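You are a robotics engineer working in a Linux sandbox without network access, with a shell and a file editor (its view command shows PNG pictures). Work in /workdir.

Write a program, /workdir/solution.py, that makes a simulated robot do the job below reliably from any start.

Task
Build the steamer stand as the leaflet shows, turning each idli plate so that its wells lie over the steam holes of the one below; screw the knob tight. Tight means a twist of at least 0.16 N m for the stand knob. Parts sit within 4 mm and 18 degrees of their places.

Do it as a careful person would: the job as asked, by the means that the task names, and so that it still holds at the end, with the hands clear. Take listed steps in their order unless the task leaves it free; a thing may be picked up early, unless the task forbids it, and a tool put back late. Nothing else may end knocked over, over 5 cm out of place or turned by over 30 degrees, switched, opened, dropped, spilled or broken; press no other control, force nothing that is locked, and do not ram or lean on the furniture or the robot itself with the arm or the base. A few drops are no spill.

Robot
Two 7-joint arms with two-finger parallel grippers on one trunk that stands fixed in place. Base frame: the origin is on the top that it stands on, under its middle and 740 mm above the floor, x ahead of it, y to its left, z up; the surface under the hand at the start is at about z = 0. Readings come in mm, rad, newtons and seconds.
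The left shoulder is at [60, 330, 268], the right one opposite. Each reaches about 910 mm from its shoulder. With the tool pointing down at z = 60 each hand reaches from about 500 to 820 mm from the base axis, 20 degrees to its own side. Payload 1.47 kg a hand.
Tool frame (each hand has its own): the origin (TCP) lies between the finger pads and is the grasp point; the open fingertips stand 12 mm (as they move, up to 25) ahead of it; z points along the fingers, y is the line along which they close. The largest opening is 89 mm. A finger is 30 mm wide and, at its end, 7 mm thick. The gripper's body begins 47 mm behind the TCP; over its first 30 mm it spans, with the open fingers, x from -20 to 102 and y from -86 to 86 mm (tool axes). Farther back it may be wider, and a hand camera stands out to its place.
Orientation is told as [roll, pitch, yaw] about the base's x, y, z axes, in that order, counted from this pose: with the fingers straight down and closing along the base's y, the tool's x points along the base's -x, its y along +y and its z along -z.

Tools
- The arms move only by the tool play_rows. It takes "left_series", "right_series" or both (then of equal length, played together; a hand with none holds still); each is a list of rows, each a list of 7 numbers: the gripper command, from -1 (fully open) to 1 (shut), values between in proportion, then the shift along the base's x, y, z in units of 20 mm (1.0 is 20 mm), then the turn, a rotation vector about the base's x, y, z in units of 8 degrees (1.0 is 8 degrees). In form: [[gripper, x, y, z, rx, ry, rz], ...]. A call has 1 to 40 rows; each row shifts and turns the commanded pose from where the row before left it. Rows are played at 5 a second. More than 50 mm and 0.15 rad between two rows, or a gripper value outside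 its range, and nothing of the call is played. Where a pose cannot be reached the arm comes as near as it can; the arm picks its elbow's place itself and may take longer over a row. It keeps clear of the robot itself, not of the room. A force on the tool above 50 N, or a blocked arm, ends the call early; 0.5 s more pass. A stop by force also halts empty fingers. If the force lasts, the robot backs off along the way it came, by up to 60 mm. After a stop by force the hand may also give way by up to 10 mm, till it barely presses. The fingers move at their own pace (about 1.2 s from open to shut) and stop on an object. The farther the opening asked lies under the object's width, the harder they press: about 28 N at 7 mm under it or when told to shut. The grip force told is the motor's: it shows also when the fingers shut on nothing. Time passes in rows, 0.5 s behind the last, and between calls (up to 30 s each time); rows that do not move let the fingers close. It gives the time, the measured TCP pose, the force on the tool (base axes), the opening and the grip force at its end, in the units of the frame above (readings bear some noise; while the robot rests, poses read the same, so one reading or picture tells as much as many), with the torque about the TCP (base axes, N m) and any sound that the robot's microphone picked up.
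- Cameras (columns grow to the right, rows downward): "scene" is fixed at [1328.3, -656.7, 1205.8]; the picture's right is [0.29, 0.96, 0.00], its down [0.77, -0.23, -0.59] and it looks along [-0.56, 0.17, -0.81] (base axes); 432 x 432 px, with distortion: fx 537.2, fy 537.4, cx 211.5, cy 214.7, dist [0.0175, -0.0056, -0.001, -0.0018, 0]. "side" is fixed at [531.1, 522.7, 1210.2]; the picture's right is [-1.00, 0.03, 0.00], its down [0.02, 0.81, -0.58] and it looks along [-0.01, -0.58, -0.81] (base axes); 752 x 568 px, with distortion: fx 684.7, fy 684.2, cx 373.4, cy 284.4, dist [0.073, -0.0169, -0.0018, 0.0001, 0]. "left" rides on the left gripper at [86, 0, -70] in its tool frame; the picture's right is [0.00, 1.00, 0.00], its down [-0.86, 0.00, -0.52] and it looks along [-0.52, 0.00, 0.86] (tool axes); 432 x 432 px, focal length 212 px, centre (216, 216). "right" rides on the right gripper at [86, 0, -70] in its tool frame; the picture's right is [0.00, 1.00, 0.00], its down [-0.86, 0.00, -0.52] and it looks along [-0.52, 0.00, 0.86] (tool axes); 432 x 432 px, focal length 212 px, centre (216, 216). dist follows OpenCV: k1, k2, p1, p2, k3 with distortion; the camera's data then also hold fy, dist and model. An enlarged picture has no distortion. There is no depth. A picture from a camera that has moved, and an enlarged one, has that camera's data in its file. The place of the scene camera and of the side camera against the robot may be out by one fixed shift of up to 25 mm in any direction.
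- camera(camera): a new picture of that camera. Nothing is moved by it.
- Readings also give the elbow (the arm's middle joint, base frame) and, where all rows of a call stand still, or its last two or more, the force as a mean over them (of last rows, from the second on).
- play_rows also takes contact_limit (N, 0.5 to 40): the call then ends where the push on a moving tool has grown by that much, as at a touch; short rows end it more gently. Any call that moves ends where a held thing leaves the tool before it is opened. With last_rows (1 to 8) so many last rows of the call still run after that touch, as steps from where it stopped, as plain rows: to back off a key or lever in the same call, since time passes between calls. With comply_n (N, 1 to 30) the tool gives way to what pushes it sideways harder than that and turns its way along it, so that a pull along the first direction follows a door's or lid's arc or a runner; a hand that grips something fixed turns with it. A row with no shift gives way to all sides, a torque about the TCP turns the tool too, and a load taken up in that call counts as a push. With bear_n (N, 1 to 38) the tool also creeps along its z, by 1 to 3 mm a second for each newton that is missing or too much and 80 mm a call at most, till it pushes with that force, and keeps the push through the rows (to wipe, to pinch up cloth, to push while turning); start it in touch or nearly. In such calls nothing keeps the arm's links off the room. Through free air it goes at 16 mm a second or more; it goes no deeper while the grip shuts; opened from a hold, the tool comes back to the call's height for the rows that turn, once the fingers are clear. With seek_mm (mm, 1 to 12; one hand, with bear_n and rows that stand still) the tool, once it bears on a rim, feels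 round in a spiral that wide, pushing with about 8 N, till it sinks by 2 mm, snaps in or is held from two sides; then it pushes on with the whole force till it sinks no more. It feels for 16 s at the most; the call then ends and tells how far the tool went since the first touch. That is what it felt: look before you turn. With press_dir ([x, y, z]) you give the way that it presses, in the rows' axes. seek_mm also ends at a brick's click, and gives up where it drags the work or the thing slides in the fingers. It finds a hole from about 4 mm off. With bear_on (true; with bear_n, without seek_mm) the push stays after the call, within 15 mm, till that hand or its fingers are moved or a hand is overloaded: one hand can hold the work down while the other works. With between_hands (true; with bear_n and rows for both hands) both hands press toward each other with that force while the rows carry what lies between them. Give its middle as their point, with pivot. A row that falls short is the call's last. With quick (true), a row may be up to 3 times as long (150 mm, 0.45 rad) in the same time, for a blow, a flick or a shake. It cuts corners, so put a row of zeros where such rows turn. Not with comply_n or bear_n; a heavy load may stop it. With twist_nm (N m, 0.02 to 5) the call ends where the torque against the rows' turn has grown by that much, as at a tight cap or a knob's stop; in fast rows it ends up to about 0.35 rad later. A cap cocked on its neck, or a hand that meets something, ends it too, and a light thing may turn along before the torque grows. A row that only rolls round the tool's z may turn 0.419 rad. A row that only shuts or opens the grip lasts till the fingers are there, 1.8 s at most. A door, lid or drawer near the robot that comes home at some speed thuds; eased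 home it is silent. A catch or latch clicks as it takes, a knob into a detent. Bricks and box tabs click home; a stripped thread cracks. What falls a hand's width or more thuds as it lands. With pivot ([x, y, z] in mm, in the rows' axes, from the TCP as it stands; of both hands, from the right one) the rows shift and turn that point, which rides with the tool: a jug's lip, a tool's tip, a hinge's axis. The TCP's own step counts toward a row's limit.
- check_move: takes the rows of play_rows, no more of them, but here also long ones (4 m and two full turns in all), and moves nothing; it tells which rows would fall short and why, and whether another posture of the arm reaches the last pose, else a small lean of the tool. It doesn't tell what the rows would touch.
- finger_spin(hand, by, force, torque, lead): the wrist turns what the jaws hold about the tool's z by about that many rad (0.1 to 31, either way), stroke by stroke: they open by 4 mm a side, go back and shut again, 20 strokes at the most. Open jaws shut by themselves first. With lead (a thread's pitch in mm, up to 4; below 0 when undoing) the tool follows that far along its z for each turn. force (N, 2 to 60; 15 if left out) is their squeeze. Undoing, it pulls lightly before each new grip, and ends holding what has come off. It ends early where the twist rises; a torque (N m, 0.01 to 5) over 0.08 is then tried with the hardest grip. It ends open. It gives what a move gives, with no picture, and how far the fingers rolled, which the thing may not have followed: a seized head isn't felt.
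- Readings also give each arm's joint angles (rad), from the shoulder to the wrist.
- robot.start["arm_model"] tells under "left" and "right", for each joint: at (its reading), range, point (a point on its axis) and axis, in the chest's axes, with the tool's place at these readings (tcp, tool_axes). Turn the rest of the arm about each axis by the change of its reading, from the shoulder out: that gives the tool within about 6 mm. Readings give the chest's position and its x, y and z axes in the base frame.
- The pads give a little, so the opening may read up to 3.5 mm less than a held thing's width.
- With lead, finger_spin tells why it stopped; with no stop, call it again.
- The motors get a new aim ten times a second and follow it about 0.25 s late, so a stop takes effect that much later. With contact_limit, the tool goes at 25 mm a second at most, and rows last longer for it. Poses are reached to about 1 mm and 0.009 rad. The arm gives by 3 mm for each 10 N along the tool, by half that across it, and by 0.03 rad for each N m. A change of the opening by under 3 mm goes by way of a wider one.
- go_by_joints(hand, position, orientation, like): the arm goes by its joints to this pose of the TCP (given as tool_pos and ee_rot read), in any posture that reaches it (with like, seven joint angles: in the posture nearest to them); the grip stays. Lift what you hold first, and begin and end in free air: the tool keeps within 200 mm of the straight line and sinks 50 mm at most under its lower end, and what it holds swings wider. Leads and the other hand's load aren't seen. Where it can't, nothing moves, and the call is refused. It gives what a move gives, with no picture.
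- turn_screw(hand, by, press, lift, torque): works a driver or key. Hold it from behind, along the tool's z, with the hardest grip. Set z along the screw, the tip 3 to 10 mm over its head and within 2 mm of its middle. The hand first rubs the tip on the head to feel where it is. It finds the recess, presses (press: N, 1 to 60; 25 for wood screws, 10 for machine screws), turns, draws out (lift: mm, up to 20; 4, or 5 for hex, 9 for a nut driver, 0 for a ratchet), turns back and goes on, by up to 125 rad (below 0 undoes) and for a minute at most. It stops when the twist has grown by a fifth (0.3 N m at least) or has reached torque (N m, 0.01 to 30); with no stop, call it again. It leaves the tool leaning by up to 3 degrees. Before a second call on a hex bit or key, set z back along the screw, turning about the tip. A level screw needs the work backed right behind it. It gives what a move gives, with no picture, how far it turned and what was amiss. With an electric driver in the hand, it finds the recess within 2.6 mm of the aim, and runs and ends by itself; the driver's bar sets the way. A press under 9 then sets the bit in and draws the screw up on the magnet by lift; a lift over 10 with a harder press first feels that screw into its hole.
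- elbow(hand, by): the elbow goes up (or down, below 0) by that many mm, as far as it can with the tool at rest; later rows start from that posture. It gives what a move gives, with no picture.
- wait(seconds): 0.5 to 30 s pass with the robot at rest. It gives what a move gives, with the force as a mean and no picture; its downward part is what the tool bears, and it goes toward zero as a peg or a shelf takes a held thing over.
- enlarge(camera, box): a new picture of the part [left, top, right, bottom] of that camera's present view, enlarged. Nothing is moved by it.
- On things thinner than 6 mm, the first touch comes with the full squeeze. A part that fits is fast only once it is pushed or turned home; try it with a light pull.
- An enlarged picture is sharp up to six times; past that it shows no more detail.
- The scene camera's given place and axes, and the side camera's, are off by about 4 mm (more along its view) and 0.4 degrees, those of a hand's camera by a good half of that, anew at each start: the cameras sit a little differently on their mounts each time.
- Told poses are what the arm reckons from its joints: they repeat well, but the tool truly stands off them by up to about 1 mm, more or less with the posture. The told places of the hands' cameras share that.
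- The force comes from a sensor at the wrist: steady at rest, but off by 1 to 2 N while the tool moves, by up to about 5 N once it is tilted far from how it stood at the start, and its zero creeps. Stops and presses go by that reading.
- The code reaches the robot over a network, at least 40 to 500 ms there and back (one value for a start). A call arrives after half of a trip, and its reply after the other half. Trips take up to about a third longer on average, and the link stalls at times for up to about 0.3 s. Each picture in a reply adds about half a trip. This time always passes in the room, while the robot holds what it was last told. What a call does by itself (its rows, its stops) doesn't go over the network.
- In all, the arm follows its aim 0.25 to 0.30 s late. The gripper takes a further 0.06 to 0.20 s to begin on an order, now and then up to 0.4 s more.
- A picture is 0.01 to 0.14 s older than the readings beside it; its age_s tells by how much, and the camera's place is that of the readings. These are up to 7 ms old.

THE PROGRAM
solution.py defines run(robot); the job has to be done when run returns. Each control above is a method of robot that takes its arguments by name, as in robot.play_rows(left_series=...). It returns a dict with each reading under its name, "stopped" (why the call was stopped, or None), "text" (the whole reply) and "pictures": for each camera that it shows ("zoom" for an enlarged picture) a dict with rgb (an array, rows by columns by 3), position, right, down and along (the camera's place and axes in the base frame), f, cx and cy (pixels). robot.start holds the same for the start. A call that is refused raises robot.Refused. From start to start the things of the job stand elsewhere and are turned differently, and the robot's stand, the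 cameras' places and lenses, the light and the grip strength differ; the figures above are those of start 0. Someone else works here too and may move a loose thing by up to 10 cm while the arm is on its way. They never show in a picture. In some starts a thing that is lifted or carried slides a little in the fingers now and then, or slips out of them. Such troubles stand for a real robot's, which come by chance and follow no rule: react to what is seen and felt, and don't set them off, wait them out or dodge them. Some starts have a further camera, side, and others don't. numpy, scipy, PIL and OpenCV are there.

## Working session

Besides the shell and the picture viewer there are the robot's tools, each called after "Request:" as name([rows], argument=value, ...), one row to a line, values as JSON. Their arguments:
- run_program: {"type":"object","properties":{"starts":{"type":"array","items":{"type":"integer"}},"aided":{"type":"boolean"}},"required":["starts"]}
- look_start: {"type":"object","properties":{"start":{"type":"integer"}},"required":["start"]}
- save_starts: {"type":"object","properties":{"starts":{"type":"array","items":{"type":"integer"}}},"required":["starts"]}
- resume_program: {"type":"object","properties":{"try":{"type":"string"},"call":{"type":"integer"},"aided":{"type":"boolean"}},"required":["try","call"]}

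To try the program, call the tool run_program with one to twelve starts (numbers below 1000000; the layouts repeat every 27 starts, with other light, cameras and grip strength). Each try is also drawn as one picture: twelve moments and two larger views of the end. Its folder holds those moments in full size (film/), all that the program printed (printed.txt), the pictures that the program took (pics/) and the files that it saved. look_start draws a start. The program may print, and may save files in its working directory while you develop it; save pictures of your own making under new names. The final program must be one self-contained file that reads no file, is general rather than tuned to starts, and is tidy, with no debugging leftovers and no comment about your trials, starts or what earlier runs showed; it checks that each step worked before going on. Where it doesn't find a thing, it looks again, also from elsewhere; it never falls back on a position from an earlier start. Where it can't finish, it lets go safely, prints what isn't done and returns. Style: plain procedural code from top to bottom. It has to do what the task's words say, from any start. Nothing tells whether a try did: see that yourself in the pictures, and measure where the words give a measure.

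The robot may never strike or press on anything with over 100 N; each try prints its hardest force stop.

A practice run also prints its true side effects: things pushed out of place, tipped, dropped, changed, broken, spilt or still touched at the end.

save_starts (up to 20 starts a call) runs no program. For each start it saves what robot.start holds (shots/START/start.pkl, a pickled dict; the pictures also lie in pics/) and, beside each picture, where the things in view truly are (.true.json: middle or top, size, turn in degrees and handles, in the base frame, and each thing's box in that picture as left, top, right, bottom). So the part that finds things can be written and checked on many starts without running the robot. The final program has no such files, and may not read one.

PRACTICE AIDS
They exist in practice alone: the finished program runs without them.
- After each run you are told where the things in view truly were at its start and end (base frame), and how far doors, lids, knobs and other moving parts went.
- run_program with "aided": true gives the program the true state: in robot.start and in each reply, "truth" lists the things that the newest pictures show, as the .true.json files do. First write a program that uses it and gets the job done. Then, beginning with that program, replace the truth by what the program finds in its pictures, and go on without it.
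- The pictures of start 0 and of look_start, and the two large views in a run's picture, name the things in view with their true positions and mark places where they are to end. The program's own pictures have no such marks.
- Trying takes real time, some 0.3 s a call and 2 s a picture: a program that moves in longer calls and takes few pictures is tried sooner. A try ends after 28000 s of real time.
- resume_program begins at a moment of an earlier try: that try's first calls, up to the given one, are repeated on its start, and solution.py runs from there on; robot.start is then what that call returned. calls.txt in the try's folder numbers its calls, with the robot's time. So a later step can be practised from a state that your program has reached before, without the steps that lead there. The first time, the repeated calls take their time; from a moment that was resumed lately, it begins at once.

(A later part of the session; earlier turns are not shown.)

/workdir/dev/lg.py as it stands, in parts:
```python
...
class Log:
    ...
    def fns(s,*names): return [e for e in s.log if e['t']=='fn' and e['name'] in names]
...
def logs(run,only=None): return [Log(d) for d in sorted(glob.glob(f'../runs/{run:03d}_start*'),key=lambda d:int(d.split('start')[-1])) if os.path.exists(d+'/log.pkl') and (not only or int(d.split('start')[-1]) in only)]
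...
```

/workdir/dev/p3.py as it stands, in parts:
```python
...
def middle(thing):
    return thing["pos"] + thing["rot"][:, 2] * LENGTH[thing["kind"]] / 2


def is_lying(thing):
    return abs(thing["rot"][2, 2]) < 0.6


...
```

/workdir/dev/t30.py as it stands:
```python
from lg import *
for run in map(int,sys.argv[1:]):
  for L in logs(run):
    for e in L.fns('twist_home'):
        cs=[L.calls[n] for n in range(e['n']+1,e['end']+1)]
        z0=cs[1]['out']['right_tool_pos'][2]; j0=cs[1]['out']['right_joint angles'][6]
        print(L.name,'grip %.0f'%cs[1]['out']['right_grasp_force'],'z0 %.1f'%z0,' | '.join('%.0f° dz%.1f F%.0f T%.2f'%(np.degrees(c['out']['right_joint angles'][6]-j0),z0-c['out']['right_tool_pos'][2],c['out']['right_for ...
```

Request:
run_program(starts=[186,188,162,163,164,166,168,169,170,174,176,179])

```text
start 186: the program ran to its end; ended at 695 s after 432 calls; force stops 0; side effects: none; picture: runs/023_start186/film.png
truly, at the start (base frame, mm): steamer stand middle [513.0, -375.0, 107.0], turned 134.0 degrees; dhokla pan middle [863.0, -506.0, 23.0], turned -138.0 degrees; short spacer middle [617.0, -220.0, 7.0], turned -54.0 degrees; dhokla pan middle [739.0, -730.0, 23.0], turned 127.0 degrees; long spacer middle [629.0, -322.0, 13.0], turned 109.0 degrees; idli plate middle [591.0, -525.0, 24.0], turned 136.0 degrees; long spacer middle [650.0, -296.0, 13.0], turned -45.0 degrees; idli plate middle [343.0, -279.0, 24.0], turned -175.0 degrees; long spacer middle [507.0, -221.0, 25.0], turned 62.0 degrees; idli plate middle [223.0, -159.0, 24.0], turned -130.0 degrees; long spacer middle [668.0, -392.0, 25.0], turned 68.0 degrees; idli plate middle [349.0, -10.0, 24.0], turned -125.0 degrees; short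 spacer middle [588.0, -197.0, 7.0], turned -96.0 degrees; stand knob middle [450.0, -503.0, 13.0], turned 41.0 degrees; steamer stand leaflet middle [324.0, -651.0, 133.0], turned 153.0 degrees; plate board middle [343.0, -159.0, 6.0], turned 135.0 degrees
truly, at the end (base frame, mm): steamer stand middle [515.0, -375.0, 107.0], turned 132.0 degrees; dhokla pan middle [515.0, -375.0, 61.0], turned -139.0 degrees; short spacer middle [515.0, -374.0, 43.0], turned -77.0 degrees; dhokla pan middle [516.0, -375.0, 25.0], turned 127.0 degrees; long spacer middle [515.0, -375.0, 85.0], turned 115.0 degrees; idli plate middle [515.0, -375.0, 98.0], turned 133.0 degrees; long spacer middle [515.0, -374.0, 142.0], turned -39.0 degrees; idli plate middle [515.0, -376.0, 155.0], turned 134.0 degrees; long spacer middle [515.0, -374.0, 113.0], turned 68.0 degrees; idli plate middle [514.0, -375.0, 183.0], turned -165.0 degrees; long spacer middle [515.0, -375.0, 170.0], turned 73.0 degrees; idli plate middle [515.0, -375.0, 126.0], turned -167.0 degrees; short spacer middle [515.0, -376.0, 193.0], turned -90.0 degrees; stand knob middle [515.0, -375.0, 214.0], turned -98.0 degrees; plate board middle [343.0, -159.0, 6.0], turned 135.0 degrees
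The knob is tight, at 0.29 N m.
The steamer stand is built.
22survey
clock 695.0 calls 432 cpu 34

start 188: the program ran to its end; ended at 780 s after 475 calls; force stops 0; side effects: none; picture: runs/023_start188/film.png
truly, at the start (base frame, mm): steamer stand middle [505.0, -390.0, 107.0], turned 138.0 degrees; dhokla pan middle [891.0, -553.0, 23.0], turned -91.0 degrees; short spacer middle [687.0, -257.0, 7.0], turned -132.0 degrees; dhokla pan middle [722.0, -683.0, 23.0], turned 135.0 degrees; long spacer middle [671.0, -225.0, 13.0], turned -121.0 degrees; idli plate middle [614.0, -526.0, 24.0], turned 119.0 degrees; long spacer middle [465.0, -510.0, 13.0], turned -31.0 degrees; idli plate middle [343.0, -279.0, 24.0], turned -175.0 degrees; long spacer middle [634.0, -195.0, 13.0], turned 55.0 degrees; idli plate middle [223.0, -159.0, 24.0], turned -130.0 degrees; long spacer middle [399.0, -155.0, 25.0], turned 119.0 degrees; idli plate middle [344.0, -13.0, 24.0], turned 42.0 degrees; short spacer middle [513.0, -155.0, 19.0], turned 12.0 degrees; stand knob middle [518.0, -70.0, 13.0], turned 139.0 degrees; steamer stand leaflet middle [285.0, -569.0, 133.0], turned 141.0 degrees; plate board middle [343.0, -159.0, 6.0], turned 135.0 degrees
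truly, at the end (base frame, mm): steamer stand middle [507.0, -388.0, 107.0], turned 132.0 degrees; dhokla pan middle [507.0, -388.0, 61.0], turned -97.0 degrees; short spacer middle [507.0, -388.0, 193.0], turned -125.0 degrees; dhokla pan middle [507.0, -388.0, 25.0], turned 129.0 degrees; long spacer middle [507.0, -388.0, 170.0], turned -128.0 degrees; idli plate middle [507.0, -387.0, 126.0], turned 98.0 degrees; long spacer middle [507.0, -388.0, 85.0], turned -36.0 degrees; idli plate middle [507.0, -388.0, 155.0], turned 159.0 degrees; long spacer middle [506.0, -388.0, 142.0], turned 42.0 degrees; idli plate middle [506.0, -388.0, 183.0], turned -141.0 degrees; long spacer middle [507.0, -388.0, 113.0], turned 105.0 degrees; idli plate middle [506.0, -388.0, 98.0], turned 39.0 degrees; short spacer middle [506.0, -387.0, 43.0], turned 10.0 degrees; stand knob middle [507.0, -388.0, 214.0], turned 136.0 degrees; plate board middle [343.0, -159.0, 6.0], turned 135.0 degrees
The knob is tight, at 0.24 N m.
The steamer stand is built.
22survey 329survey
clock 780.1 calls 475 cpu 37

start 162: the program ran to its end; ended at 754 s after 462 calls; force stops 0; side effects: none; picture: runs/023_start162/film.png
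truly, at the start (base frame, mm): steamer stand middle [501.0, -395.0, 107.0], turned 130.0 degrees; dhokla pan middle [883.0, -596.0, 23.0], turned 131.0 degrees; short spacer middle [602.0, -163.0, 7.0], turned 45.0 degrees; dhokla pan middle [676.0, -725.0, 23.0], turned -152.0 degrees; long spacer middle [660.0, -213.0, 13.0], turned -104.0 degrees; idli plate middle [554.0, -567.0, 24.0], turned -134.0 degrees; long spacer middle [638.0, -334.0, 13.0], turned -113.0 degrees; idli plate middle [408.0, -203.0, 24.0], turned 44.0 degrees; long spacer middle [638.0, -247.0, 13.0], turned -55.0 degrees; idli plate middle [182.0, -162.0, 24.0], turned 35.0 degrees; long spacer middle [404.0, -480.0, 13.0], turned 58.0 degrees; idli plate middle [303.0, 31.0, 22.0], turned 27.0 degrees; short spacer middle [406.0, -335.0, 19.0], turned 121.0 degrees; stand knob middle [687.0, -270.0, 13.0], turned 162.0 degrees; plate board middle [341.0, -175.0, 6.0], turned 135.0 degrees; steamer stand leaflet middle [283.0, -619.0, 133.0], turned 123.0 degrees
truly, at the end (base frame, mm): steamer stand middle [504.0, -396.0, 107.0], turned 128.0 degrees; dhokla pan middle [505.0, -396.0, 61.0], turned 132.0 degrees; short spacer middle [504.0, -396.0, 193.0], turned 59.0 degrees; dhokla pan middle [504.0, -397.0, 25.0], turned -152.0 degrees; long spacer middle [505.0, -396.0, 142.0], turned -106.0 degrees; idli plate middle [504.0, -397.0, 98.0], turned -137.0 degrees; long spacer middle [505.0, -397.0, 113.0], turned -108.0 degrees; idli plate middle [505.0, -397.0, 155.0], turned -17.0 degrees; long spacer middle [505.0, -396.0, 170.0], turned -45.0 degrees; idli plate middle [504.0, -396.0, 183.0], turned 43.0 degrees; long spacer middle [505.0, -397.0, 85.0], turned 64.0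 degrees; idli plate middle [504.0, -397.0, 126.0], turned 43.0 degrees; short spacer middle [505.0, -397.0, 43.0], turned 149.0 degrees; stand knob middle [504.0, -396.0, 214.0], turned -125.0 degrees; plate board middle [341.0, -175.0, 6.0], turned 135.0 degrees
The knob is tight, at 0.26 N m.
The steamer stand is built.
22survey 197fetch 200take 205measur 210survey
clock 753.5 calls 462 cpu 36

start 163: the program ran to its end; ended at 711 s after 466 calls; force stops 0; side effects: none; picture: runs/023_start163/film.png
truly, at the start (base frame, mm): steamer stand middle [520.0, -357.0, 107.0], turned 135.0 degrees; dhokla pan middle [844.0, -521.0, 23.0], turned -79.0 degrees; short spacer middle [727.0, -340.0, 19.0], turned -135.0 degrees; dhokla pan middle [685.0, -742.0, 23.0], turned -39.0 degrees; long spacer middle [734.0, -417.0, 25.0], turned -165.0 degrees; idli plate middle [570.0, -532.0, 24.0], turned 141.0 degrees; long spacer middle [435.0, -482.0, 13.0], turned -167.0 degrees; idli plate middle [327.0, -291.0, 24.0], turned -8.0 degrees; long spacer middle [619.0, -218.0, 13.0], turned -14.0 degrees; idli plate middle [169.0, -170.0, 24.0], turned 56.0 degrees; long spacer middle [445.0, -36.0, 25.0], turned -142.0 degrees; idli plate middle [274.0, 16.0, 21.0], turned -136.0 degrees; short spacer middle [435.0, -213.0, 19.0], turned 71.0 degrees; stand knob middle [425.0, -422.0, 13.0], turned -89.0 degrees; steamer stand leaflet middle [308.0, -636.0, 133.0], turned 127.0 degrees; plate board middle [343.0, -159.0, 6.0], turned 135.0 degrees
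truly, at the end (base frame, mm): steamer stand middle [522.0, -358.0, 107.0], turned 134.0 degrees; dhokla pan middle [522.0, -358.0, 61.0], turned -79.0 degrees; short spacer middle [522.0, -359.0, 193.0], turned -143.0 degrees; dhokla pan middle [522.0, -358.0, 25.0], turned -45.0 degrees; long spacer middle [522.0, -358.0, 170.0], turned -172.0 degrees; idli plate middle [523.0, -358.0, 126.0], turned 164.0 degrees; long spacer middle [522.0, -358.0, 85.0], turned 170.0 degrees; idli plate middle [522.0, -358.0, 155.0], turned -16.0 degrees; long spacer middle [523.0, -358.0, 113.0], turned -28.0 degrees; idli plate middle [522.0, -358.0, 183.0], turned 44.0 degrees; long spacer middle [522.0, -358.0, 142.0], turned -150.0 degrees; idli plate middle [522.0, -358.0, 98.0], turned -136.0 degrees; short spacer middle [522.0, -358.0, 43.0], turned 60.0 degrees; stand knob middle [522.0, -358.0, 214.0], turned 172.0 degrees; plate board middle [343.0, -159.0, 6.0], turned 135.0 degrees
140 refused go_by_joints it found no way there; nothing moved
The knob is tight, at 0.29 N m.
The steamer stand is built.
22survey 372set_do
clock 711.1 calls 466 cpu 39

start 164: the program ran to its end; ended at 868 s after 598 calls; force stops 0; side effects: none; picture: runs/023_start164/film.png
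truly, at the start (base frame, mm): steamer stand middle [535.0, -268.0, 107.0], turned 66.0 degrees; dhokla pan middle [871.0, -468.0, 23.0], turned 132.0 degrees; short spacer middle [626.0, -172.0, 7.0], turned 178.0 degrees; dhokla pan middle [723.0, -652.0, 23.0], turned -173.0 degrees; long spacer middle [433.0, -351.0, 13.0], turned -80.0 degrees; idli plate middle [627.0, -443.0, 24.0], turned -39.0 degrees; long spacer middle [734.0, -390.0, 25.0], turned 37.0 degrees; idli plate middle [361.0, -180.0, 24.0], turned 134.0 degrees; long spacer middle [586.0, -127.0, 13.0], turned -95.0 degrees; idli plate middle [143.0, -112.0, 22.0], turned -45.0 degrees; long spacer middle [562.0, -32.0, 8.0], turned -44.0 degrees; idli plate middle [267.0, 23.0, 24.0], turned 42.0 degrees; short spacer middle [239.0, -228.0, 7.0], turned -131.0 degrees; stand knob middle [471.0, -411.0, 13.0], turned -89.0 degrees; steamer stand leaflet middle [282.0, -540.0, 133.0], turned 143.0 degrees; plate board middle [343.0, -88.0, 6.0], turned 135.0 degrees
truly, at the end (base frame, mm): steamer stand middle [536.0, -270.0, 107.0], turned 64.0 degrees; dhokla pan middle [536.0, -270.0, 61.0], turned 128.0 degrees; short spacer middle [536.0, -269.0, 43.0], turned -177.0 degrees; dhokla pan middle [536.0, -270.0, 25.0], turned -174.0 degrees; long spacer middle [536.0, -270.0, 85.0], turned -134.0 degrees; idli plate middle [535.0, -270.0, 98.0], turned -47.0 degrees; long spacer middle [535.0, -270.0, 170.0], turned 27.0 degrees; idli plate middle [536.0, -270.0, 155.0], turned -169.0 degrees; long spacer middle [535.0, -270.0, 113.0], turned -122.0 degrees; idli plate middle [536.0, -270.0, 183.0], turned 12.0 degrees; long spacer middle [536.0, -270.0, 142.0], turned -18.0 degrees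; idli plate middle [535.0, -269.0, 126.0], turned 11.0 degrees; short spacer middle [536.0, -269.0, 193.0], turned -126.0 degrees; stand knob middle [536.0, -270.0, 214.0], turned 131.0 degrees; plate board middle [343.0, -88.0, 6.0], turned 135.0 degrees; steamer stand leaflet middle [282.0, -540.0, 133.0], turned 143.0 degrees
The knob is tight, at 0.27 N m.
The steamer stand is built.
22survey 101fetch 104take 110measur 114survey 192fetch 196take 201measur 205survey 264fetch 267take 272measur 277survey 408fetch 411take 416measur 421survey
clock 868.0 calls 598 cpu 61

start 166: the program ran to its end; ended at 745 s after 535 calls; force stops 0; side effects: none; picture: runs/023_start166/film.png
truly, at the start (base frame, mm): steamer stand middle [520.0, -286.0, 107.0], turned 135.0 degrees; dhokla pan middle [824.0, -451.0, 23.0], turned 40.0 degrees; short spacer middle [497.0, -397.0, 7.0], turned 65.0 degrees; dhokla pan middle [701.0, -657.0, 23.0], turned -106.0 degrees; long spacer middle [641.0, -281.0, 8.0], turned 49.0 degrees; idli plate middle [590.0, -478.0, 24.0], turned 146.0 degrees; long spacer middle [425.0, -354.0, 13.0], turned -155.0 degrees; idli plate middle [332.0, -239.0, 24.0], turned 63.0 degrees; long spacer middle [641.0, -342.0, 25.0], turned 3.0 degrees; idli plate middle [223.0, -88.0, 24.0], turned -130.0 degrees; long spacer middle [553.0, -151.0, 8.0], turned 51.0 degrees; idli plate middle [343.0, 32.0, 24.0], turned 160.0 degrees; short spacer middle [527.0, -81.0, 19.0], turned -4.0 degrees; stand knob middle [429.0, -89.0, 25.0], turned 125.0 degrees; steamer stand leaflet middle [301.0, -530.0, 133.0], turned 134.0 degrees; plate board middle [343.0, -88.0, 6.0], turned 135.0 degrees
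truly, at the end (base frame, mm): steamer stand middle [521.0, -288.0, 107.0], turned 134.0 degrees; dhokla pan middle [522.0, -288.0, 61.0], turned 38.0 degrees; short spacer middle [521.0, -289.0, 43.0], turned 119.0 degrees; dhokla pan middle [522.0, -289.0, 25.0], turned -105.0 degrees; long spacer middle [522.0, -288.0, 170.0], turned 28.0 degrees; idli plate middle [522.0, -288.0, 183.0], turned 104.0 degrees; long spacer middle [521.0, -288.0, 85.0], turned -167.0 degrees; idli plate middle [521.0, -289.0, 155.0], turned 44.0 degrees; long spacer middle [522.0, -289.0, 113.0], turned 10.0 degrees; idli plate middle [521.0, -288.0, 126.0], turned -137.0 degrees; long spacer middle [521.0, -289.0, 142.0], turned 43.0 degrees; idli plate middle [521.0, -289.0, 98.0], turned 164.0 degrees; short spacer middle [521.0, -289.0, 193.0], turned 2.0 degrees; stand knob middle [521.0, -288.0, 214.0], turned -5.0 degrees; plate board middle [343.0, -88.0, 6.0], turned 135.0 degrees; steamer stand leaflet middle [301.0, -530.0, 133.0], turned 134.0 degrees
303 refused go_by_joints it found no way there; nothing moved
The knob is tight, at 0.26 N m.
The steamer stand is built.
22survey 308fetch 312take 318measur 323survey
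clock 744.6 calls 535 cpu 51

start 168: the program ran to its end; ended at 1170 s after 1297 calls; force stops 0; side effects: idli short1 on the floor; picture: runs/023_start168/film.png
truly, at the start (base frame, mm): steamer stand middle [610.0, -264.0, 107.0], turned -39.0 degrees; dhokla pan middle [880.0, -544.0, 23.0], turned 178.0 degrees; short spacer middle [728.0, -570.0, 19.0], turned 96.0 degrees; dhokla pan middle [664.0, -727.0, 21.0], turned 63.0 degrees; long spacer middle [826.0, -379.0, 13.0], turned -68.0 degrees; idli plate middle [560.0, -525.0, 24.0], turned 173.0 degrees; long spacer middle [682.0, -305.0, 8.0], turned 44.0 degrees; idli plate middle [391.0, -302.0, 24.0], turned -135.0 degrees; long spacer middle [468.0, -380.0, 13.0], turned -123.0 degrees; idli plate middle [183.0, -149.0, 24.0], turned 135.0 degrees; long spacer middle [221.0, -275.0, 25.0], turned 34.0 degrees; idli plate middle [278.0, 17.0, 22.0], turned -123.0 degrees; short spacer middle [518.0, -131.0, 19.0], turned 90.0 degrees; stand knob middle [378.0, -447.0, 13.0], turned -59.0 degrees; steamer stand leaflet middle [282.0, -567.0, 133.0], turned 132.0 degrees; plate board middle [331.0, -164.0, 6.0], turned 132.0 degrees
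truly, at the end (base frame, mm): steamer stand middle [611.0, -265.0, 107.0], turned -39.0 degrees; dhokla pan middle [612.0, -265.0, 61.0], turned 174.0 degrees; short spacer middle [611.0, -265.0, 43.0], turned 103.0 degrees; dhokla pan middle [611.0, -265.0, 25.0], turned 65.0 degrees; long spacer middle [610.0, -265.0, 142.0], turned -61.0 degrees; idli plate middle [611.0, -264.0, 98.0], turned 165.0 degrees; long spacer middle [611.0, -265.0, 85.0], turned 119.0 degrees; idli plate middle [610.0, -265.0, 126.0], turned -134.0 degrees; long spacer middle [612.0, -264.0, 113.0], turned -119.0 degrees; idli plate middle [610.0, -264.0, 183.0], turned 105.0 degrees; long spacer middle [611.0, -265.0, 170.0], turned 26.0 degrees; idli plate middle [611.0, -265.0, 155.0], turned -74.0 degrees; short spacer middle [922.0, 1286.0, -732.0], turned 74.0 degrees; stand knob middle [378.0, -447.0, 13.0], turned -59.0 degrees; plate board middle [331.0, -164.0, 6.0], turned 132.0 degrees
Not done: putting on the short spacer; putting on the knob.
20survey 106set_do 137fetch 140take 145measur 149survey 515survey 627add_pa 627fetch 632survey 711fetch 716survey 786fetch 791survey 872fetch 877survey 962fetch 967survey 1045fetch 1050survey 1128fetch 1133survey 1211fetch 1216survey
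clock 1169.9 calls 1297 cpu 235

start 169: the program ran to its end; ended at 785 s after 461 calls; force stops 0; side effects: none; picture: runs/023_start169/film.png
truly, at the start (base frame, mm): steamer stand middle [455.0, -425.0, 107.0], turned -49.0 degrees; dhokla pan middle [863.0, -591.0, 23.0], turned 147.0 degrees; short spacer middle [772.0, -400.0, 19.0], turned -171.0 degrees; dhokla pan middle [728.0, -734.0, 23.0], turned -141.0 degrees; long spacer middle [712.0, -466.0, 25.0], turned 123.0 degrees; idli plate middle [585.0, -543.0, 24.0], turned 140.0 degrees; long spacer middle [627.0, -310.0, 13.0], turned 136.0 degrees; idli plate middle [343.0, -279.0, 24.0], turned -175.0 degrees; long spacer middle [610.0, -338.0, 13.0], turned 48.0 degrees; idli plate middle [223.0, -159.0, 24.0], turned -130.0 degrees; long spacer middle [612.0, -230.0, 13.0], turned 51.0 degrees; idli plate middle [368.0, -18.0, 24.0], turned 29.0 degrees; short spacer middle [694.0, -248.0, 7.0], turned -46.0 degrees; stand knob middle [561.0, -202.0, 17.0], turned 46.0 degrees; steamer stand leaflet middle [259.0, -580.0, 133.0], turned 131.0 degrees; plate board middle [343.0, -159.0, 6.0], turned 135.0 degrees
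truly, at the end (base frame, mm): steamer stand middle [458.0, -425.0, 107.0], turned -51.0 degrees; dhokla pan middle [458.0, -425.0, 61.0], turned 145.0 degrees; short spacer middle [458.0, -425.0, 193.0], turned -121.0 degrees; dhokla pan middle [458.0, -425.0, 25.0], turned -143.0 degrees; long spacer middle [458.0, -425.0, 170.0], turned 113.0 degrees; idli plate middle [458.0, -425.0, 126.0], turned 88.0 degrees; long spacer middle [458.0, -424.0, 113.0], turned 134.0 degrees; idli plate middle [458.0, -425.0, 155.0], turned 148.0 degrees; long spacer middle [458.0, -425.0, 142.0], turned 58.0 degrees; idli plate middle [458.0, -425.0, 183.0], turned -153.0 degrees; long spacer middle [458.0, -424.0, 85.0], turned 41.0 degrees; idli plate middle [458.0, -424.0, 98.0], turned 28.0 degrees; short spacer middle [458.0, -424.0, 43.0], turned -56.0 degrees; stand knob middle [458.0, -425.0, 214.0], turned 114.0 degrees; plate board middle [343.0, -159.0, 6.0], turned 135.0 degrees
The knob is tight, at 0.27 N m.
The steamer stand is built.
22survey 369set_do
clock 784.7 calls 461 cpu 37

start 170: the program ran to its end; ended at 948 s after 506 calls; force stops 0; side effects: none; picture: runs/023_start170/film.png
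truly, at the start (base frame, mm): steamer stand middle [403.0, -416.0, 107.0], turned -40.0 degrees; dhokla pan middle [842.0, -570.0, 22.0], turned -122.0 degrees; short spacer middle [595.0, -194.0, 7.0], turned -120.0 degrees; dhokla pan middle [650.0, -677.0, 23.0], turned -143.0 degrees; long spacer middle [636.0, -278.0, 8.0], turned 15.0 degrees; idli plate middle [551.0, -510.0, 24.0], turned 147.0 degrees; long spacer middle [494.0, -222.0, 13.0], turned -78.0 degrees; idli plate middle [302.0, -247.0, 24.0], turned -176.0 degrees; long spacer middle [738.0, -305.0, 13.0], turned 41.0 degrees; idli plate middle [185.0, -124.0, 24.0], turned -131.0 degrees; long spacer middle [450.0, -274.0, 13.0], turned -43.0 degrees; idli plate middle [308.0, -7.0, 24.0], turned 159.0 degrees; short spacer middle [458.0, -97.0, 19.0], turned -102.0 degrees; stand knob middle [607.0, -372.0, 25.0], turned 174.0 degrees; steamer stand leaflet middle [304.0, -624.0, 133.0], turned 131.0 degrees; plate board middle [305.0, -127.0, 6.0], turned 134.0 degrees
truly, at the end (base frame, mm): steamer stand middle [405.0, -418.0, 107.0], turned -45.0 degrees; dhokla pan middle [405.0, -418.0, 61.0], turned -123.0 degrees; short spacer middle [405.0, -418.0, 193.0], turned -141.0 degrees; dhokla pan middle [405.0, -418.0, 25.0], turned -149.0 degrees; long spacer middle [404.0, -418.0, 170.0], turned 84.0 degrees; idli plate middle [404.0, -418.0, 126.0], turned 99.0 degrees; long spacer middle [404.0, -418.0, 113.0], turned -97.0 degrees; idli plate middle [404.0, -418.0, 155.0], turned 159.0 degrees; long spacer middle [404.0, -418.0, 142.0], turned 28.0 degrees; idli plate middle [404.0, -418.0, 183.0], turned -140.0 degrees; long spacer middle [404.0, -417.0, 85.0], turned -41.0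 degrees; idli plate middle [405.0, -418.0, 98.0], turned 159.0 degrees; short spacer middle [405.0, -418.0, 43.0], turned -124.0 degrees; stand knob middle [405.0, -418.0, 214.0], turned -130.0 degrees; plate board middle [305.0, -127.0, 6.0], turned 134.0 degrees
The knob is tight, at 0.25 N m.
The steamer stand is built.
20survey 285fetch 294survey
clock 948.0 calls 506 cpu 44

start 174: the program ran to its end; ended at 890 s after 564 calls; force stops 0; side effects: none; picture: runs/023_start174/film.png
truly, at the start (base frame, mm): steamer stand middle [516.0, -373.0, 107.0], turned 133.0 degrees; dhokla pan middle [873.0, -545.0, 23.0], turned -101.0 degrees; short spacer middle [787.0, -347.0, 8.0], turned 120.0 degrees; dhokla pan middle [722.0, -684.0, 23.0], turned -129.0 degrees; long spacer middle [689.0, -429.0, 25.0], turned 37.0 degrees; idli plate middle [607.0, -519.0, 24.0], turned -118.0 degrees; long spacer middle [507.0, -198.0, 25.0], turned -44.0 degrees; idli plate middle [336.0, -278.0, 24.0], turned -136.0 degrees; long spacer middle [671.0, -210.0, 13.0], turned 158.0 degrees; idli plate middle [133.0, -174.0, 24.0], turned 161.0 degrees; long spacer middle [417.0, -415.0, 13.0], turned 69.0 degrees; idli plate middle [317.0, 27.0, 24.0], turned -113.0 degrees; short spacer middle [653.0, -288.0, 7.0], turned 126.0 degrees; stand knob middle [383.0, -123.0, 25.0], turned -39.0 degrees; steamer stand leaflet middle [296.0, -610.0, 133.0], turned 133.0 degrees; plate board middle [324.0, -157.0, 6.0], turned 135.0 degrees
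truly, at the end (base frame, mm): steamer stand middle [518.0, -374.0, 107.0], turned 131.0 degrees; dhokla pan middle [518.0, -374.0, 61.0], turned -104.0 degrees; short spacer middle [517.0, -374.0, 193.0], turned -134.0 degrees; dhokla pan middle [518.0, -373.0, 25.0], turned -126.0 degrees; long spacer middle [518.0, -374.0, 142.0], turned 28.0 degrees; idli plate middle [518.0, -373.0, 155.0], turned -122.0 degrees; long spacer middle [518.0, -374.0, 170.0], turned -54.0 degrees; idli plate middle [517.0, -374.0, 126.0], turned 178.0 degrees; long spacer middle [517.0, -374.0, 113.0], turned 148.0 degrees; idli plate middle [518.0, -374.0, 183.0], turned 178.0 degrees; long spacer middle [517.0, -374.0, 85.0], turned 118.0 degrees; idli plate middle [518.0, -373.0, 98.0], turned -122.0 degrees; short spacer middle [518.0, -373.0, 43.0], turned 116.0 degrees; stand knob middle [518.0, -374.0, 214.0], turned 110.0 degrees; plate board middle [324.0, -157.0, 6.0], turned 135.0 degrees
The knob is tight, at 0.25 N m.
The steamer stand is built.
22survey 72fetch 75take 80measur 84survey 121fetch 124take 129measur 133survey
clock 890.3 calls 564 cpu 59

start 176: the program ran to its end; ended at 722 s after 444 calls; force stops 0; side effects: none; picture: runs/023_start176/film.png
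truly, at the start (base frame, mm): steamer stand middle [472.0, -335.0, 107.0], turned 49.0 degrees; dhokla pan middle [898.0, -533.0, 21.0], turned -48.0 degrees; short spacer middle [559.0, -170.0, 7.0], turned 167.0 degrees; dhokla pan middle [700.0, -677.0, 23.0], turned 169.0 degrees; long spacer middle [383.0, -432.0, 13.0], turned 2.0 degrees; idli plate middle [567.0, -498.0, 24.0], turned 146.0 degrees; long spacer middle [525.0, -255.0, 13.0], turned 77.0 degrees; idli plate middle [281.0, -284.0, 24.0], turned -48.0 degrees; long spacer middle [693.0, -328.0, 25.0], turned 159.0 degrees; idli plate middle [110.0, -128.0, 24.0], turned -1.0 degrees; long spacer middle [612.0, -313.0, 13.0], turned -94.0 degrees; idli plate middle [328.0, 19.0, 24.0], turned 145.0 degrees; short spacer middle [615.0, -259.0, 7.0], turned -93.0 degrees; stand knob middle [646.0, -197.0, 13.0], turned 126.0 degrees; steamer stand leaflet middle [345.0, -630.0, 133.0], turned 135.0 degrees; plate board middle [291.0, -118.0, 6.0], turned 133.0 degrees
truly, at the end (base frame, mm): steamer stand middle [421.0, -327.0, 107.0], turned 49.0 degrees; dhokla pan middle [421.0, -326.0, 61.0], turned -48.0 degrees; short spacer middle [421.0, -327.0, 43.0], turned 174.0 degrees; dhokla pan middle [420.0, -327.0, 25.0], turned 153.0 degrees; long spacer middle [421.0, -327.0, 85.0], turned 14.0 degrees; idli plate middle [421.0, -327.0, 155.0], turned -167.0 degrees; long spacer middle [421.0, -327.0, 113.0], turned 65.0 degrees; idli plate middle [421.0, -326.0, 98.0], turned -47.0 degrees; long spacer middle [421.0, -327.0, 142.0], turned 149.0 degrees; idli plate middle [421.0, -327.0, 183.0], turned 13.0 degrees; long spacer middle [421.0, -327.0, 170.0], turned -88.0 degrees;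 idli plate middle [420.0, -327.0, 126.0], turned 133.0 degrees; short spacer middle [421.0, -327.0, 193.0], turned -102.0 degrees; stand knob middle [421.0, -327.0, 214.0], turned -157.0 degrees; plate board middle [291.0, -118.0, 6.0], turned 133.0 degrees
The knob is tight, at 0.25 N m.
The steamer stand is built.
10calibr 35survey
clock 722.1 calls 444 cpu 33

start 179: the program ran to its end; ended at 732 s after 465 calls; force stops 0; side effects: none; picture: runs/023_start179/film.png
truly, at the start (base frame, mm): steamer stand middle [528.0, -371.0, 107.0], turned 136.0 degrees; dhokla pan middle [858.0, -508.0, 23.0], turned -179.0 degrees; short spacer middle [658.0, -286.0, 7.0], turned -77.0 degrees; dhokla pan middle [723.0, -720.0, 23.0], turned 15.0 degrees; long spacer middle [650.0, -413.0, 25.0], turned 42.0 degrees; idli plate middle [601.0, -540.0, 24.0], turned 142.0 degrees; long spacer middle [467.0, -444.0, 13.0], turned 171.0 degrees; idli plate middle [347.0, -277.0, 24.0], turned -177.0 degrees; long spacer middle [656.0, -198.0, 13.0], turned 51.0 degrees; idli plate middle [232.0, -153.0, 24.0], turned -132.0 degrees; long spacer middle [646.0, -346.0, 13.0], turned 166.0 degrees; idli plate middle [351.0, 42.0, 22.0], turned 26.0 degrees; short spacer middle [491.0, -69.0, 19.0], turned 102.0 degrees; stand knob middle [566.0, -252.0, 13.0], turned 124.0 degrees; plate board middle [352.0, -157.0, 6.0], turned 133.0 degrees; steamer stand leaflet middle [292.0, -607.0, 133.0], turned 151.0 degrees
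truly, at the end (base frame, mm): steamer stand middle [530.0, -375.0, 107.0], turned 134.0 degrees; dhokla pan middle [530.0, -374.0, 61.0], turned -176.0 degrees; short spacer middle [530.0, -375.0, 43.0], turned -92.0 degrees; dhokla pan middle [530.0, -375.0, 25.0], turned 13.0 degrees; long spacer middle [530.0, -375.0, 142.0], turned 26.0 degrees; idli plate middle [530.0, -374.0, 126.0], turned 118.0 degrees; long spacer middle [530.0, -375.0, 85.0], turned -152.0 degrees; idli plate middle [530.0, -374.0, 98.0], turned 178.0 degrees; long spacer middle [529.0, -375.0, 170.0], turned 48.0 degrees; idli plate middle [530.0, -374.0, 183.0], turned -123.0 degrees; long spacer middle [529.0, -375.0, 113.0], turned 148.0 degrees; idli plate middle [529.0, -374.0, 155.0], turned 58.0 degrees; short spacer middle [530.0, -374.0, 193.0], turned 92.0 degrees; stand knob middle [530.0, -375.0, 214.0], turned 158.0 degrees; plate board middle [352.0, -157.0, 6.0], turned 133.0 degrees
The knob is tight, at 0.25 N m.
The steamer stand is built.
22survey 168thread 375set_do
clock 731.5 calls 465 cpu 38
```

```bash
cd /workdir/dev && cp ../solution.py good_023_dbg.py; python st.py 23 | head -12; python t30.py 23 | cut -c1-220; python tr.py 23 168 425 520 f | cut -c1-120 | grep -v rod_in | head -70
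```

```text
162 maxF 2.6@421 [] gap 2.1
163 maxF 2.6@449 [] gap 2.0
164 maxF 2.8@505 [] gap 2.0
166 maxF 3.4@499 [] gap 2.1
168 maxF 1.8@294 [(145, 'heard: thud'), (146, 'heard: thud'), (504, 'heard: thud')] 
169 maxF 2.2@163 [] gap 2.4
170 maxF 3.3@492 [] gap 1.8
174 maxF 3.3@532 [(80, 'heard: thud')] gap 1.8
176 maxF 3.5@398 [] gap 2.2
179 maxF 2.7@418 [] gap 2.0
186 maxF 3.0@366 [] gap 2.6
188 maxF 3.6@411 [(314, 'heard: thud')] gap 2.2
162 grip 28 z0 234.7 4° dz0.0 F8 T0.19 | 8° dz0.1 F8 T0.19 | 11° dz0.0 F8 T0.25
163 grip 28 z0 234.3 4° dz0.1 F9 T0.18 | 8° dz0.1 F7 T0.21 | 12° dz0.2 F9 T0.22 | 16° dz0.3 F7 T0.29
164 grip 28 z0 234.8 3° dz0.1 F8 T0.15 | 8° dz0.1 F8 T0.19 | 12° dz0.2 F7 T0.22 | 15° dz0.2 F7 T0.27
166 grip 27 z0 233.7 3° dz0.0 F9 T0.14 | 8° dz0.0 F7 T0.18 | 12° dz0.0 F8 T0.25
169 grip 21 z0 235.6 4° dz0.8 F8 T0.08 | 8° dz1.7 F6 T0.08 | 12° dz2.5 F6 T0.03 | 15° dz2.8 F8 T0.16 | 19° dz3.0 F8 T0.19 | 23° dz2.9 F8 T0.20 | 27° dz3.1 F8 T0.26
170 grip 23 z0 234.6 3° dz-0.1 F9 T0.14 | 7° dz-0.1 F8 T0.20 | 11° dz0.3 F7 T0.15 | 15° dz1.0 F7 T0.08 | 18° dz1.5 F7 T0.04 | 22° dz1.7 F8 T0.22 | 26° dz1.8 F9 T0.24
174 grip 27 z0 234.2 4° dz-0.1 F10 T0.12 | 8° dz0.1 F8 T0.17 | 11° dz0.2 F7 T0.22 | 15° dz0.6 F7 T0.26
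176 grip 28 z0 235.1 3° dz0.1 F8 T0.15 | 7° dz0.2 F8 T0.21 | 11° dz0.3 F8 T0.25
179 grip 21 z0 234.4 3° dz0.2 F10 T0.16 | 7° dz0.2 F9 T0.17 | 11° dz0.2 F6 T0.22 | 15° dz0.3 F7 T0.28
186 grip 28 z0 234.8 4° dz-0.1 F10 T0.14 | 8° dz0.0 F7 T0.20 | 12° dz0.0 F8 T0.23 | 16° dz0.0 F8 T0.30
188 grip 28 z0 235.3 3° dz0.2 F9 T0.17 | 7° dz0.2 F8 T0.23
  426 measure_held True 
  427 plan_threading 30 
  427 place None 
  427 plan_threading 30 
  428 sight_rod True 
  431 measure_held True 
  432 thread True 
  435 measure_held True 
  436 slide_down None 
  438 let_go None 
  439 rise True 
  440 inspect None 
  441 part_on_seat long (608.8,-264.6,128.6) tilt 0 s0.70 
  443 make_room None 
  443 add_part True cpu2
  443 rise True 
  443 fetch True 
  443 plan_grasp idli (275.7,16.8,20.5) cost 120 open 22 lean 11 
  445 look_again True 
  446 plan_grasp idli (276.1,17.3,21.3) cost 119 open 22 lean 11 
  446 take True 
  449 rise True 
  451 measure_held True 
  452 plan_threading 165.55241337233332 
  452 place None 
  452 plan_threading 165.55241337233332 
  454 sight_rod True 
  457 measure_held True 
  458 thread True 
  461 measure_held True 
  462 slide_down None 
  464 let_go None 
  465 rise True 
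  466 inspect None 
  467 part_on_seat idli (609.7,-263.5,154.9) tilt 0 s0.68 
  469 add_part True cpu5
  469 rise True 
  469 fetch True cpu4
  469 plan_grasp long (218.4,-275.5,12.0) cost 158 open 31 lean 24 cpu4
  471 look_again True 
  472 plan_grasp long (219.4,-274.8,12.0) cost 158 open 31 lean 24 
  472 take True 
  475 rise True 
  477 measure_held True 
  478 plan_threading 15 
  478 place None 
  478 plan_threading 15 
  479 sight_rod True 
  482 measure_held True 
  483 thread True 
  486 measure_held True 
  487 slide_down None 
  489 let_go None 
  490 rise True 
  491 inspect None 
  492 part_on_seat long (610.1,-264.5,157.1) tilt 0 s0.66 
  494 make_room None 
  494 add_part True cpu22
  494 rise True 
  494 fetch True 
  494 plan_grasp idli (179.6,-149.3,22.3) cost 130 open 22 lean 0 
  496 look_again True 
  497 plan_grasp idli (180.6,-148.7,23.9) cost 129 open 22 lean 0 
  497 take True 
  500 rise True 
  502 measure_held True 
  503 plan_threading 345.5249851779672 
  503 place None 
  503 plan_threading 345.5249851779672 
  504 rise True 
```

```bash
cd /workdir/dev && python tr.py 23 168 136 150 | cut -c1-150 | grep -v enlarge; python tr.py 23 168 500 506 | cut -c1-190 | grep -v enlarge; python - <<'E'
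from lg import *
f1=lambda v:'('+','.join(f'{x:.0f}' for x in v)+')'
L=logs(23,[168])[0]
last=None
for e in L.fns('fetch'):
    s=' '.join(t['kind'][0]+f1(middle(t))+('L' if is_lying(t) else '') for t in e['job']['loose'] if t['kind']!='pan')
    print(e['n'],e['out'],s)
E
```

```text
  136 rod_in tip (609.6,-264.2,-0.2) tilt 0 s0.76 
  137 disc_in pan (610.0,-264.8,13.3) tilt 1 s0.78 
  137 add_part True cpu27
  137 rise True 
  137 fetch False 
  137 plan_grasp short (516.7,-132.0,12.0) cost 139 open 31 lean 40 
138 149s play 1 (605.7,-237.7,294.8) F(0.3,-0.3,0.2) o 30.8 
139 150s go_b  (515.1,-127.4,149.5) F(0.2,-0.1,0.2) o 30.8 
  139 look_again True 
  140 small_part_in short (517.3,-132.2,11.0) tilt 0 s0.88 
  140 plan_grasp short (517.1,-131.4,12.0) cost 139 open 31 lean 40 
  140 take False 
141 152s play 5 (516.2,-126.3,74.3) F(0.3,0.2,-0.1) o 30.8 
142 155s play 9 contact=6 (516.7,-126.4,44.7) F(0.1,-0.2,0.0) o 30.8 
143 156s play 1 (516.6,-126.5,44.9) F(-0.1,-0.3,0.8) o 16.8 
  143 rise True 
144 158s play 5 (516.1,-125.9,89.7) F(0.1,-0.1,-0.3) o 0.0 
145 159s play 4 (516.5,-125.9,90.2) F(0.6,0.0,0.4) o 0.0 stopped in row 1 (right hand): the held thing left the tool; heard: thud
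  145 measure_held False 
  145 look_round None cpu26
  145 rise True 
146 161s play 1 (516.0,-126.2,89.5) F(0.2,0.3,0.1) T -0.04 j7 -0.759 o 88.7  heard: thud
  146 find_stand True 
147 164s go_b  (504.6,-264.9,351.4) F(0.3,0.2,-0.1) o 88.7 
148 camera
  149 rod_in tip (608.7,-265.1,-0.0) tilt 0 s0.86 
  149 survey None cpu26
150 165s go_b  (504.7,-264.7,351.2) F(0.1,0.0,0.0) o 88.7 
500 617s play 1 (232.2,-102.7,52.8) F(-0.2,0.0,-0.1) o 4.4 
  500 rise True 
501 618s play 5 (232.5,-102.9,97.4) F(-0.2,-0.2,-1.0) o 4.4 
502 620s play 5 (246.9,-81.7,157.4) F(0.1,-0.5,-1.1) o 4.4 
  502 measure_held True 
  503 plan_threading 345.5249851779672 
  503 place None 
  503 plan_threading 345.5249851779672 
504 623s go_b  (563.8,-253.6,272.4) F(0.2,-0.8,-0.1) o 0.0 stopped (right hand): the held thing left the tool; the comm heard: thud
  504 rise True 
  504 inspect None 
505 624s go_b  (612.9,-291.1,313.4) F(-0.2,-0.3,0.0) o 0.0 
  505 part_on_seat None 
  506 rod_in tip (609.7,-264.8,-0.1) tilt 0 s0.62 
97 True i(389,-302,23) i(558,-526,23) s(517,-132,19) k(376,-447,13) l(466,-380,13) i(180,-149,24) i(276,17,21) l(219,-276,25) s(726,-570,19) l(824,-380,13) l(679,-307,9)L
112 True i(389,-302,23) i(558,-526,23) s(517,-132,19) k(376,-447,13) l(466,-380,13) i(180,-149,24) i(276,17,21) l(219,-276,25) s(726,-570,19) l(824,-380,13) l(689,-371,20)L
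137 False i(389,-302,23) i(558,-526,23) s(517,-132,19) k(376,-447,13) l(466,-380,13) i(180,-149,24) i(276,17,21) l(219,-276,25) s(726,-570,19) l(824,-380,13) l(689,-371,20)L
263 True i(389,-302,24) i(558,-526,23) k(376,-447,13) l(466,-380,13) i(180,-149,23) i(276,17,22) l(218,-275,25) l(689,-372,21)L s(726,-570,19) l(824,-380,13)
288 True i(389,-302,24) i(558,-526,23) k(376,-447,13) l(466,-380,13) i(180,-149,23) i(276,17,22) l(218,-275,25) l(689,-372,21)L l(824,-380,13)
313 True i(389,-302,24) i(558,-526,23) k(376,-447,13) l(466,-380,13) i(180,-149,23) i(276,17,22) l(218,-275,25) l(689,-372,21)L l(824,-380,13)
340 True i(389,-302,24) i(558,-526,23) k(376,-447,13) l(466,-380,13) i(180,-149,23) i(276,17,22) l(218,-275,25) l(824,-380,13)
366 True i(389,-302,24) k(376,-447,13) l(466,-380,13) i(180,-149,23) i(276,17,22) l(218,-275,25) l(824,-380,13)
392 True i(389,-302,24) k(376,-447,13) i(180,-149,23) i(276,17,22) l(218,-275,25) l(824,-380,13)
418 True k(376,-447,13) i(180,-149,23) i(276,17,22) l(218,-275,25) l(824,-380,13)
443 True k(376,-447,13) i(180,-149,23) i(276,17,22) l(218,-275,25)
469 True k(376,-447,13) i(180,-149,23) l(218,-275,25)
494 True k(376,-447,13) i(180,-149,23)
602 True k(376,-447,13) i(252,-118,24)
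627 False k(376,-447,13)
711 False k(376,-447,13)
786 False k(376,-447,13)
872 False k(376,-447,13)
962 False k(376,-447,13)
1045 False k(376,-447,13)
1128 False k(376,-447,13)
1211 False k(376,-447,13)
```

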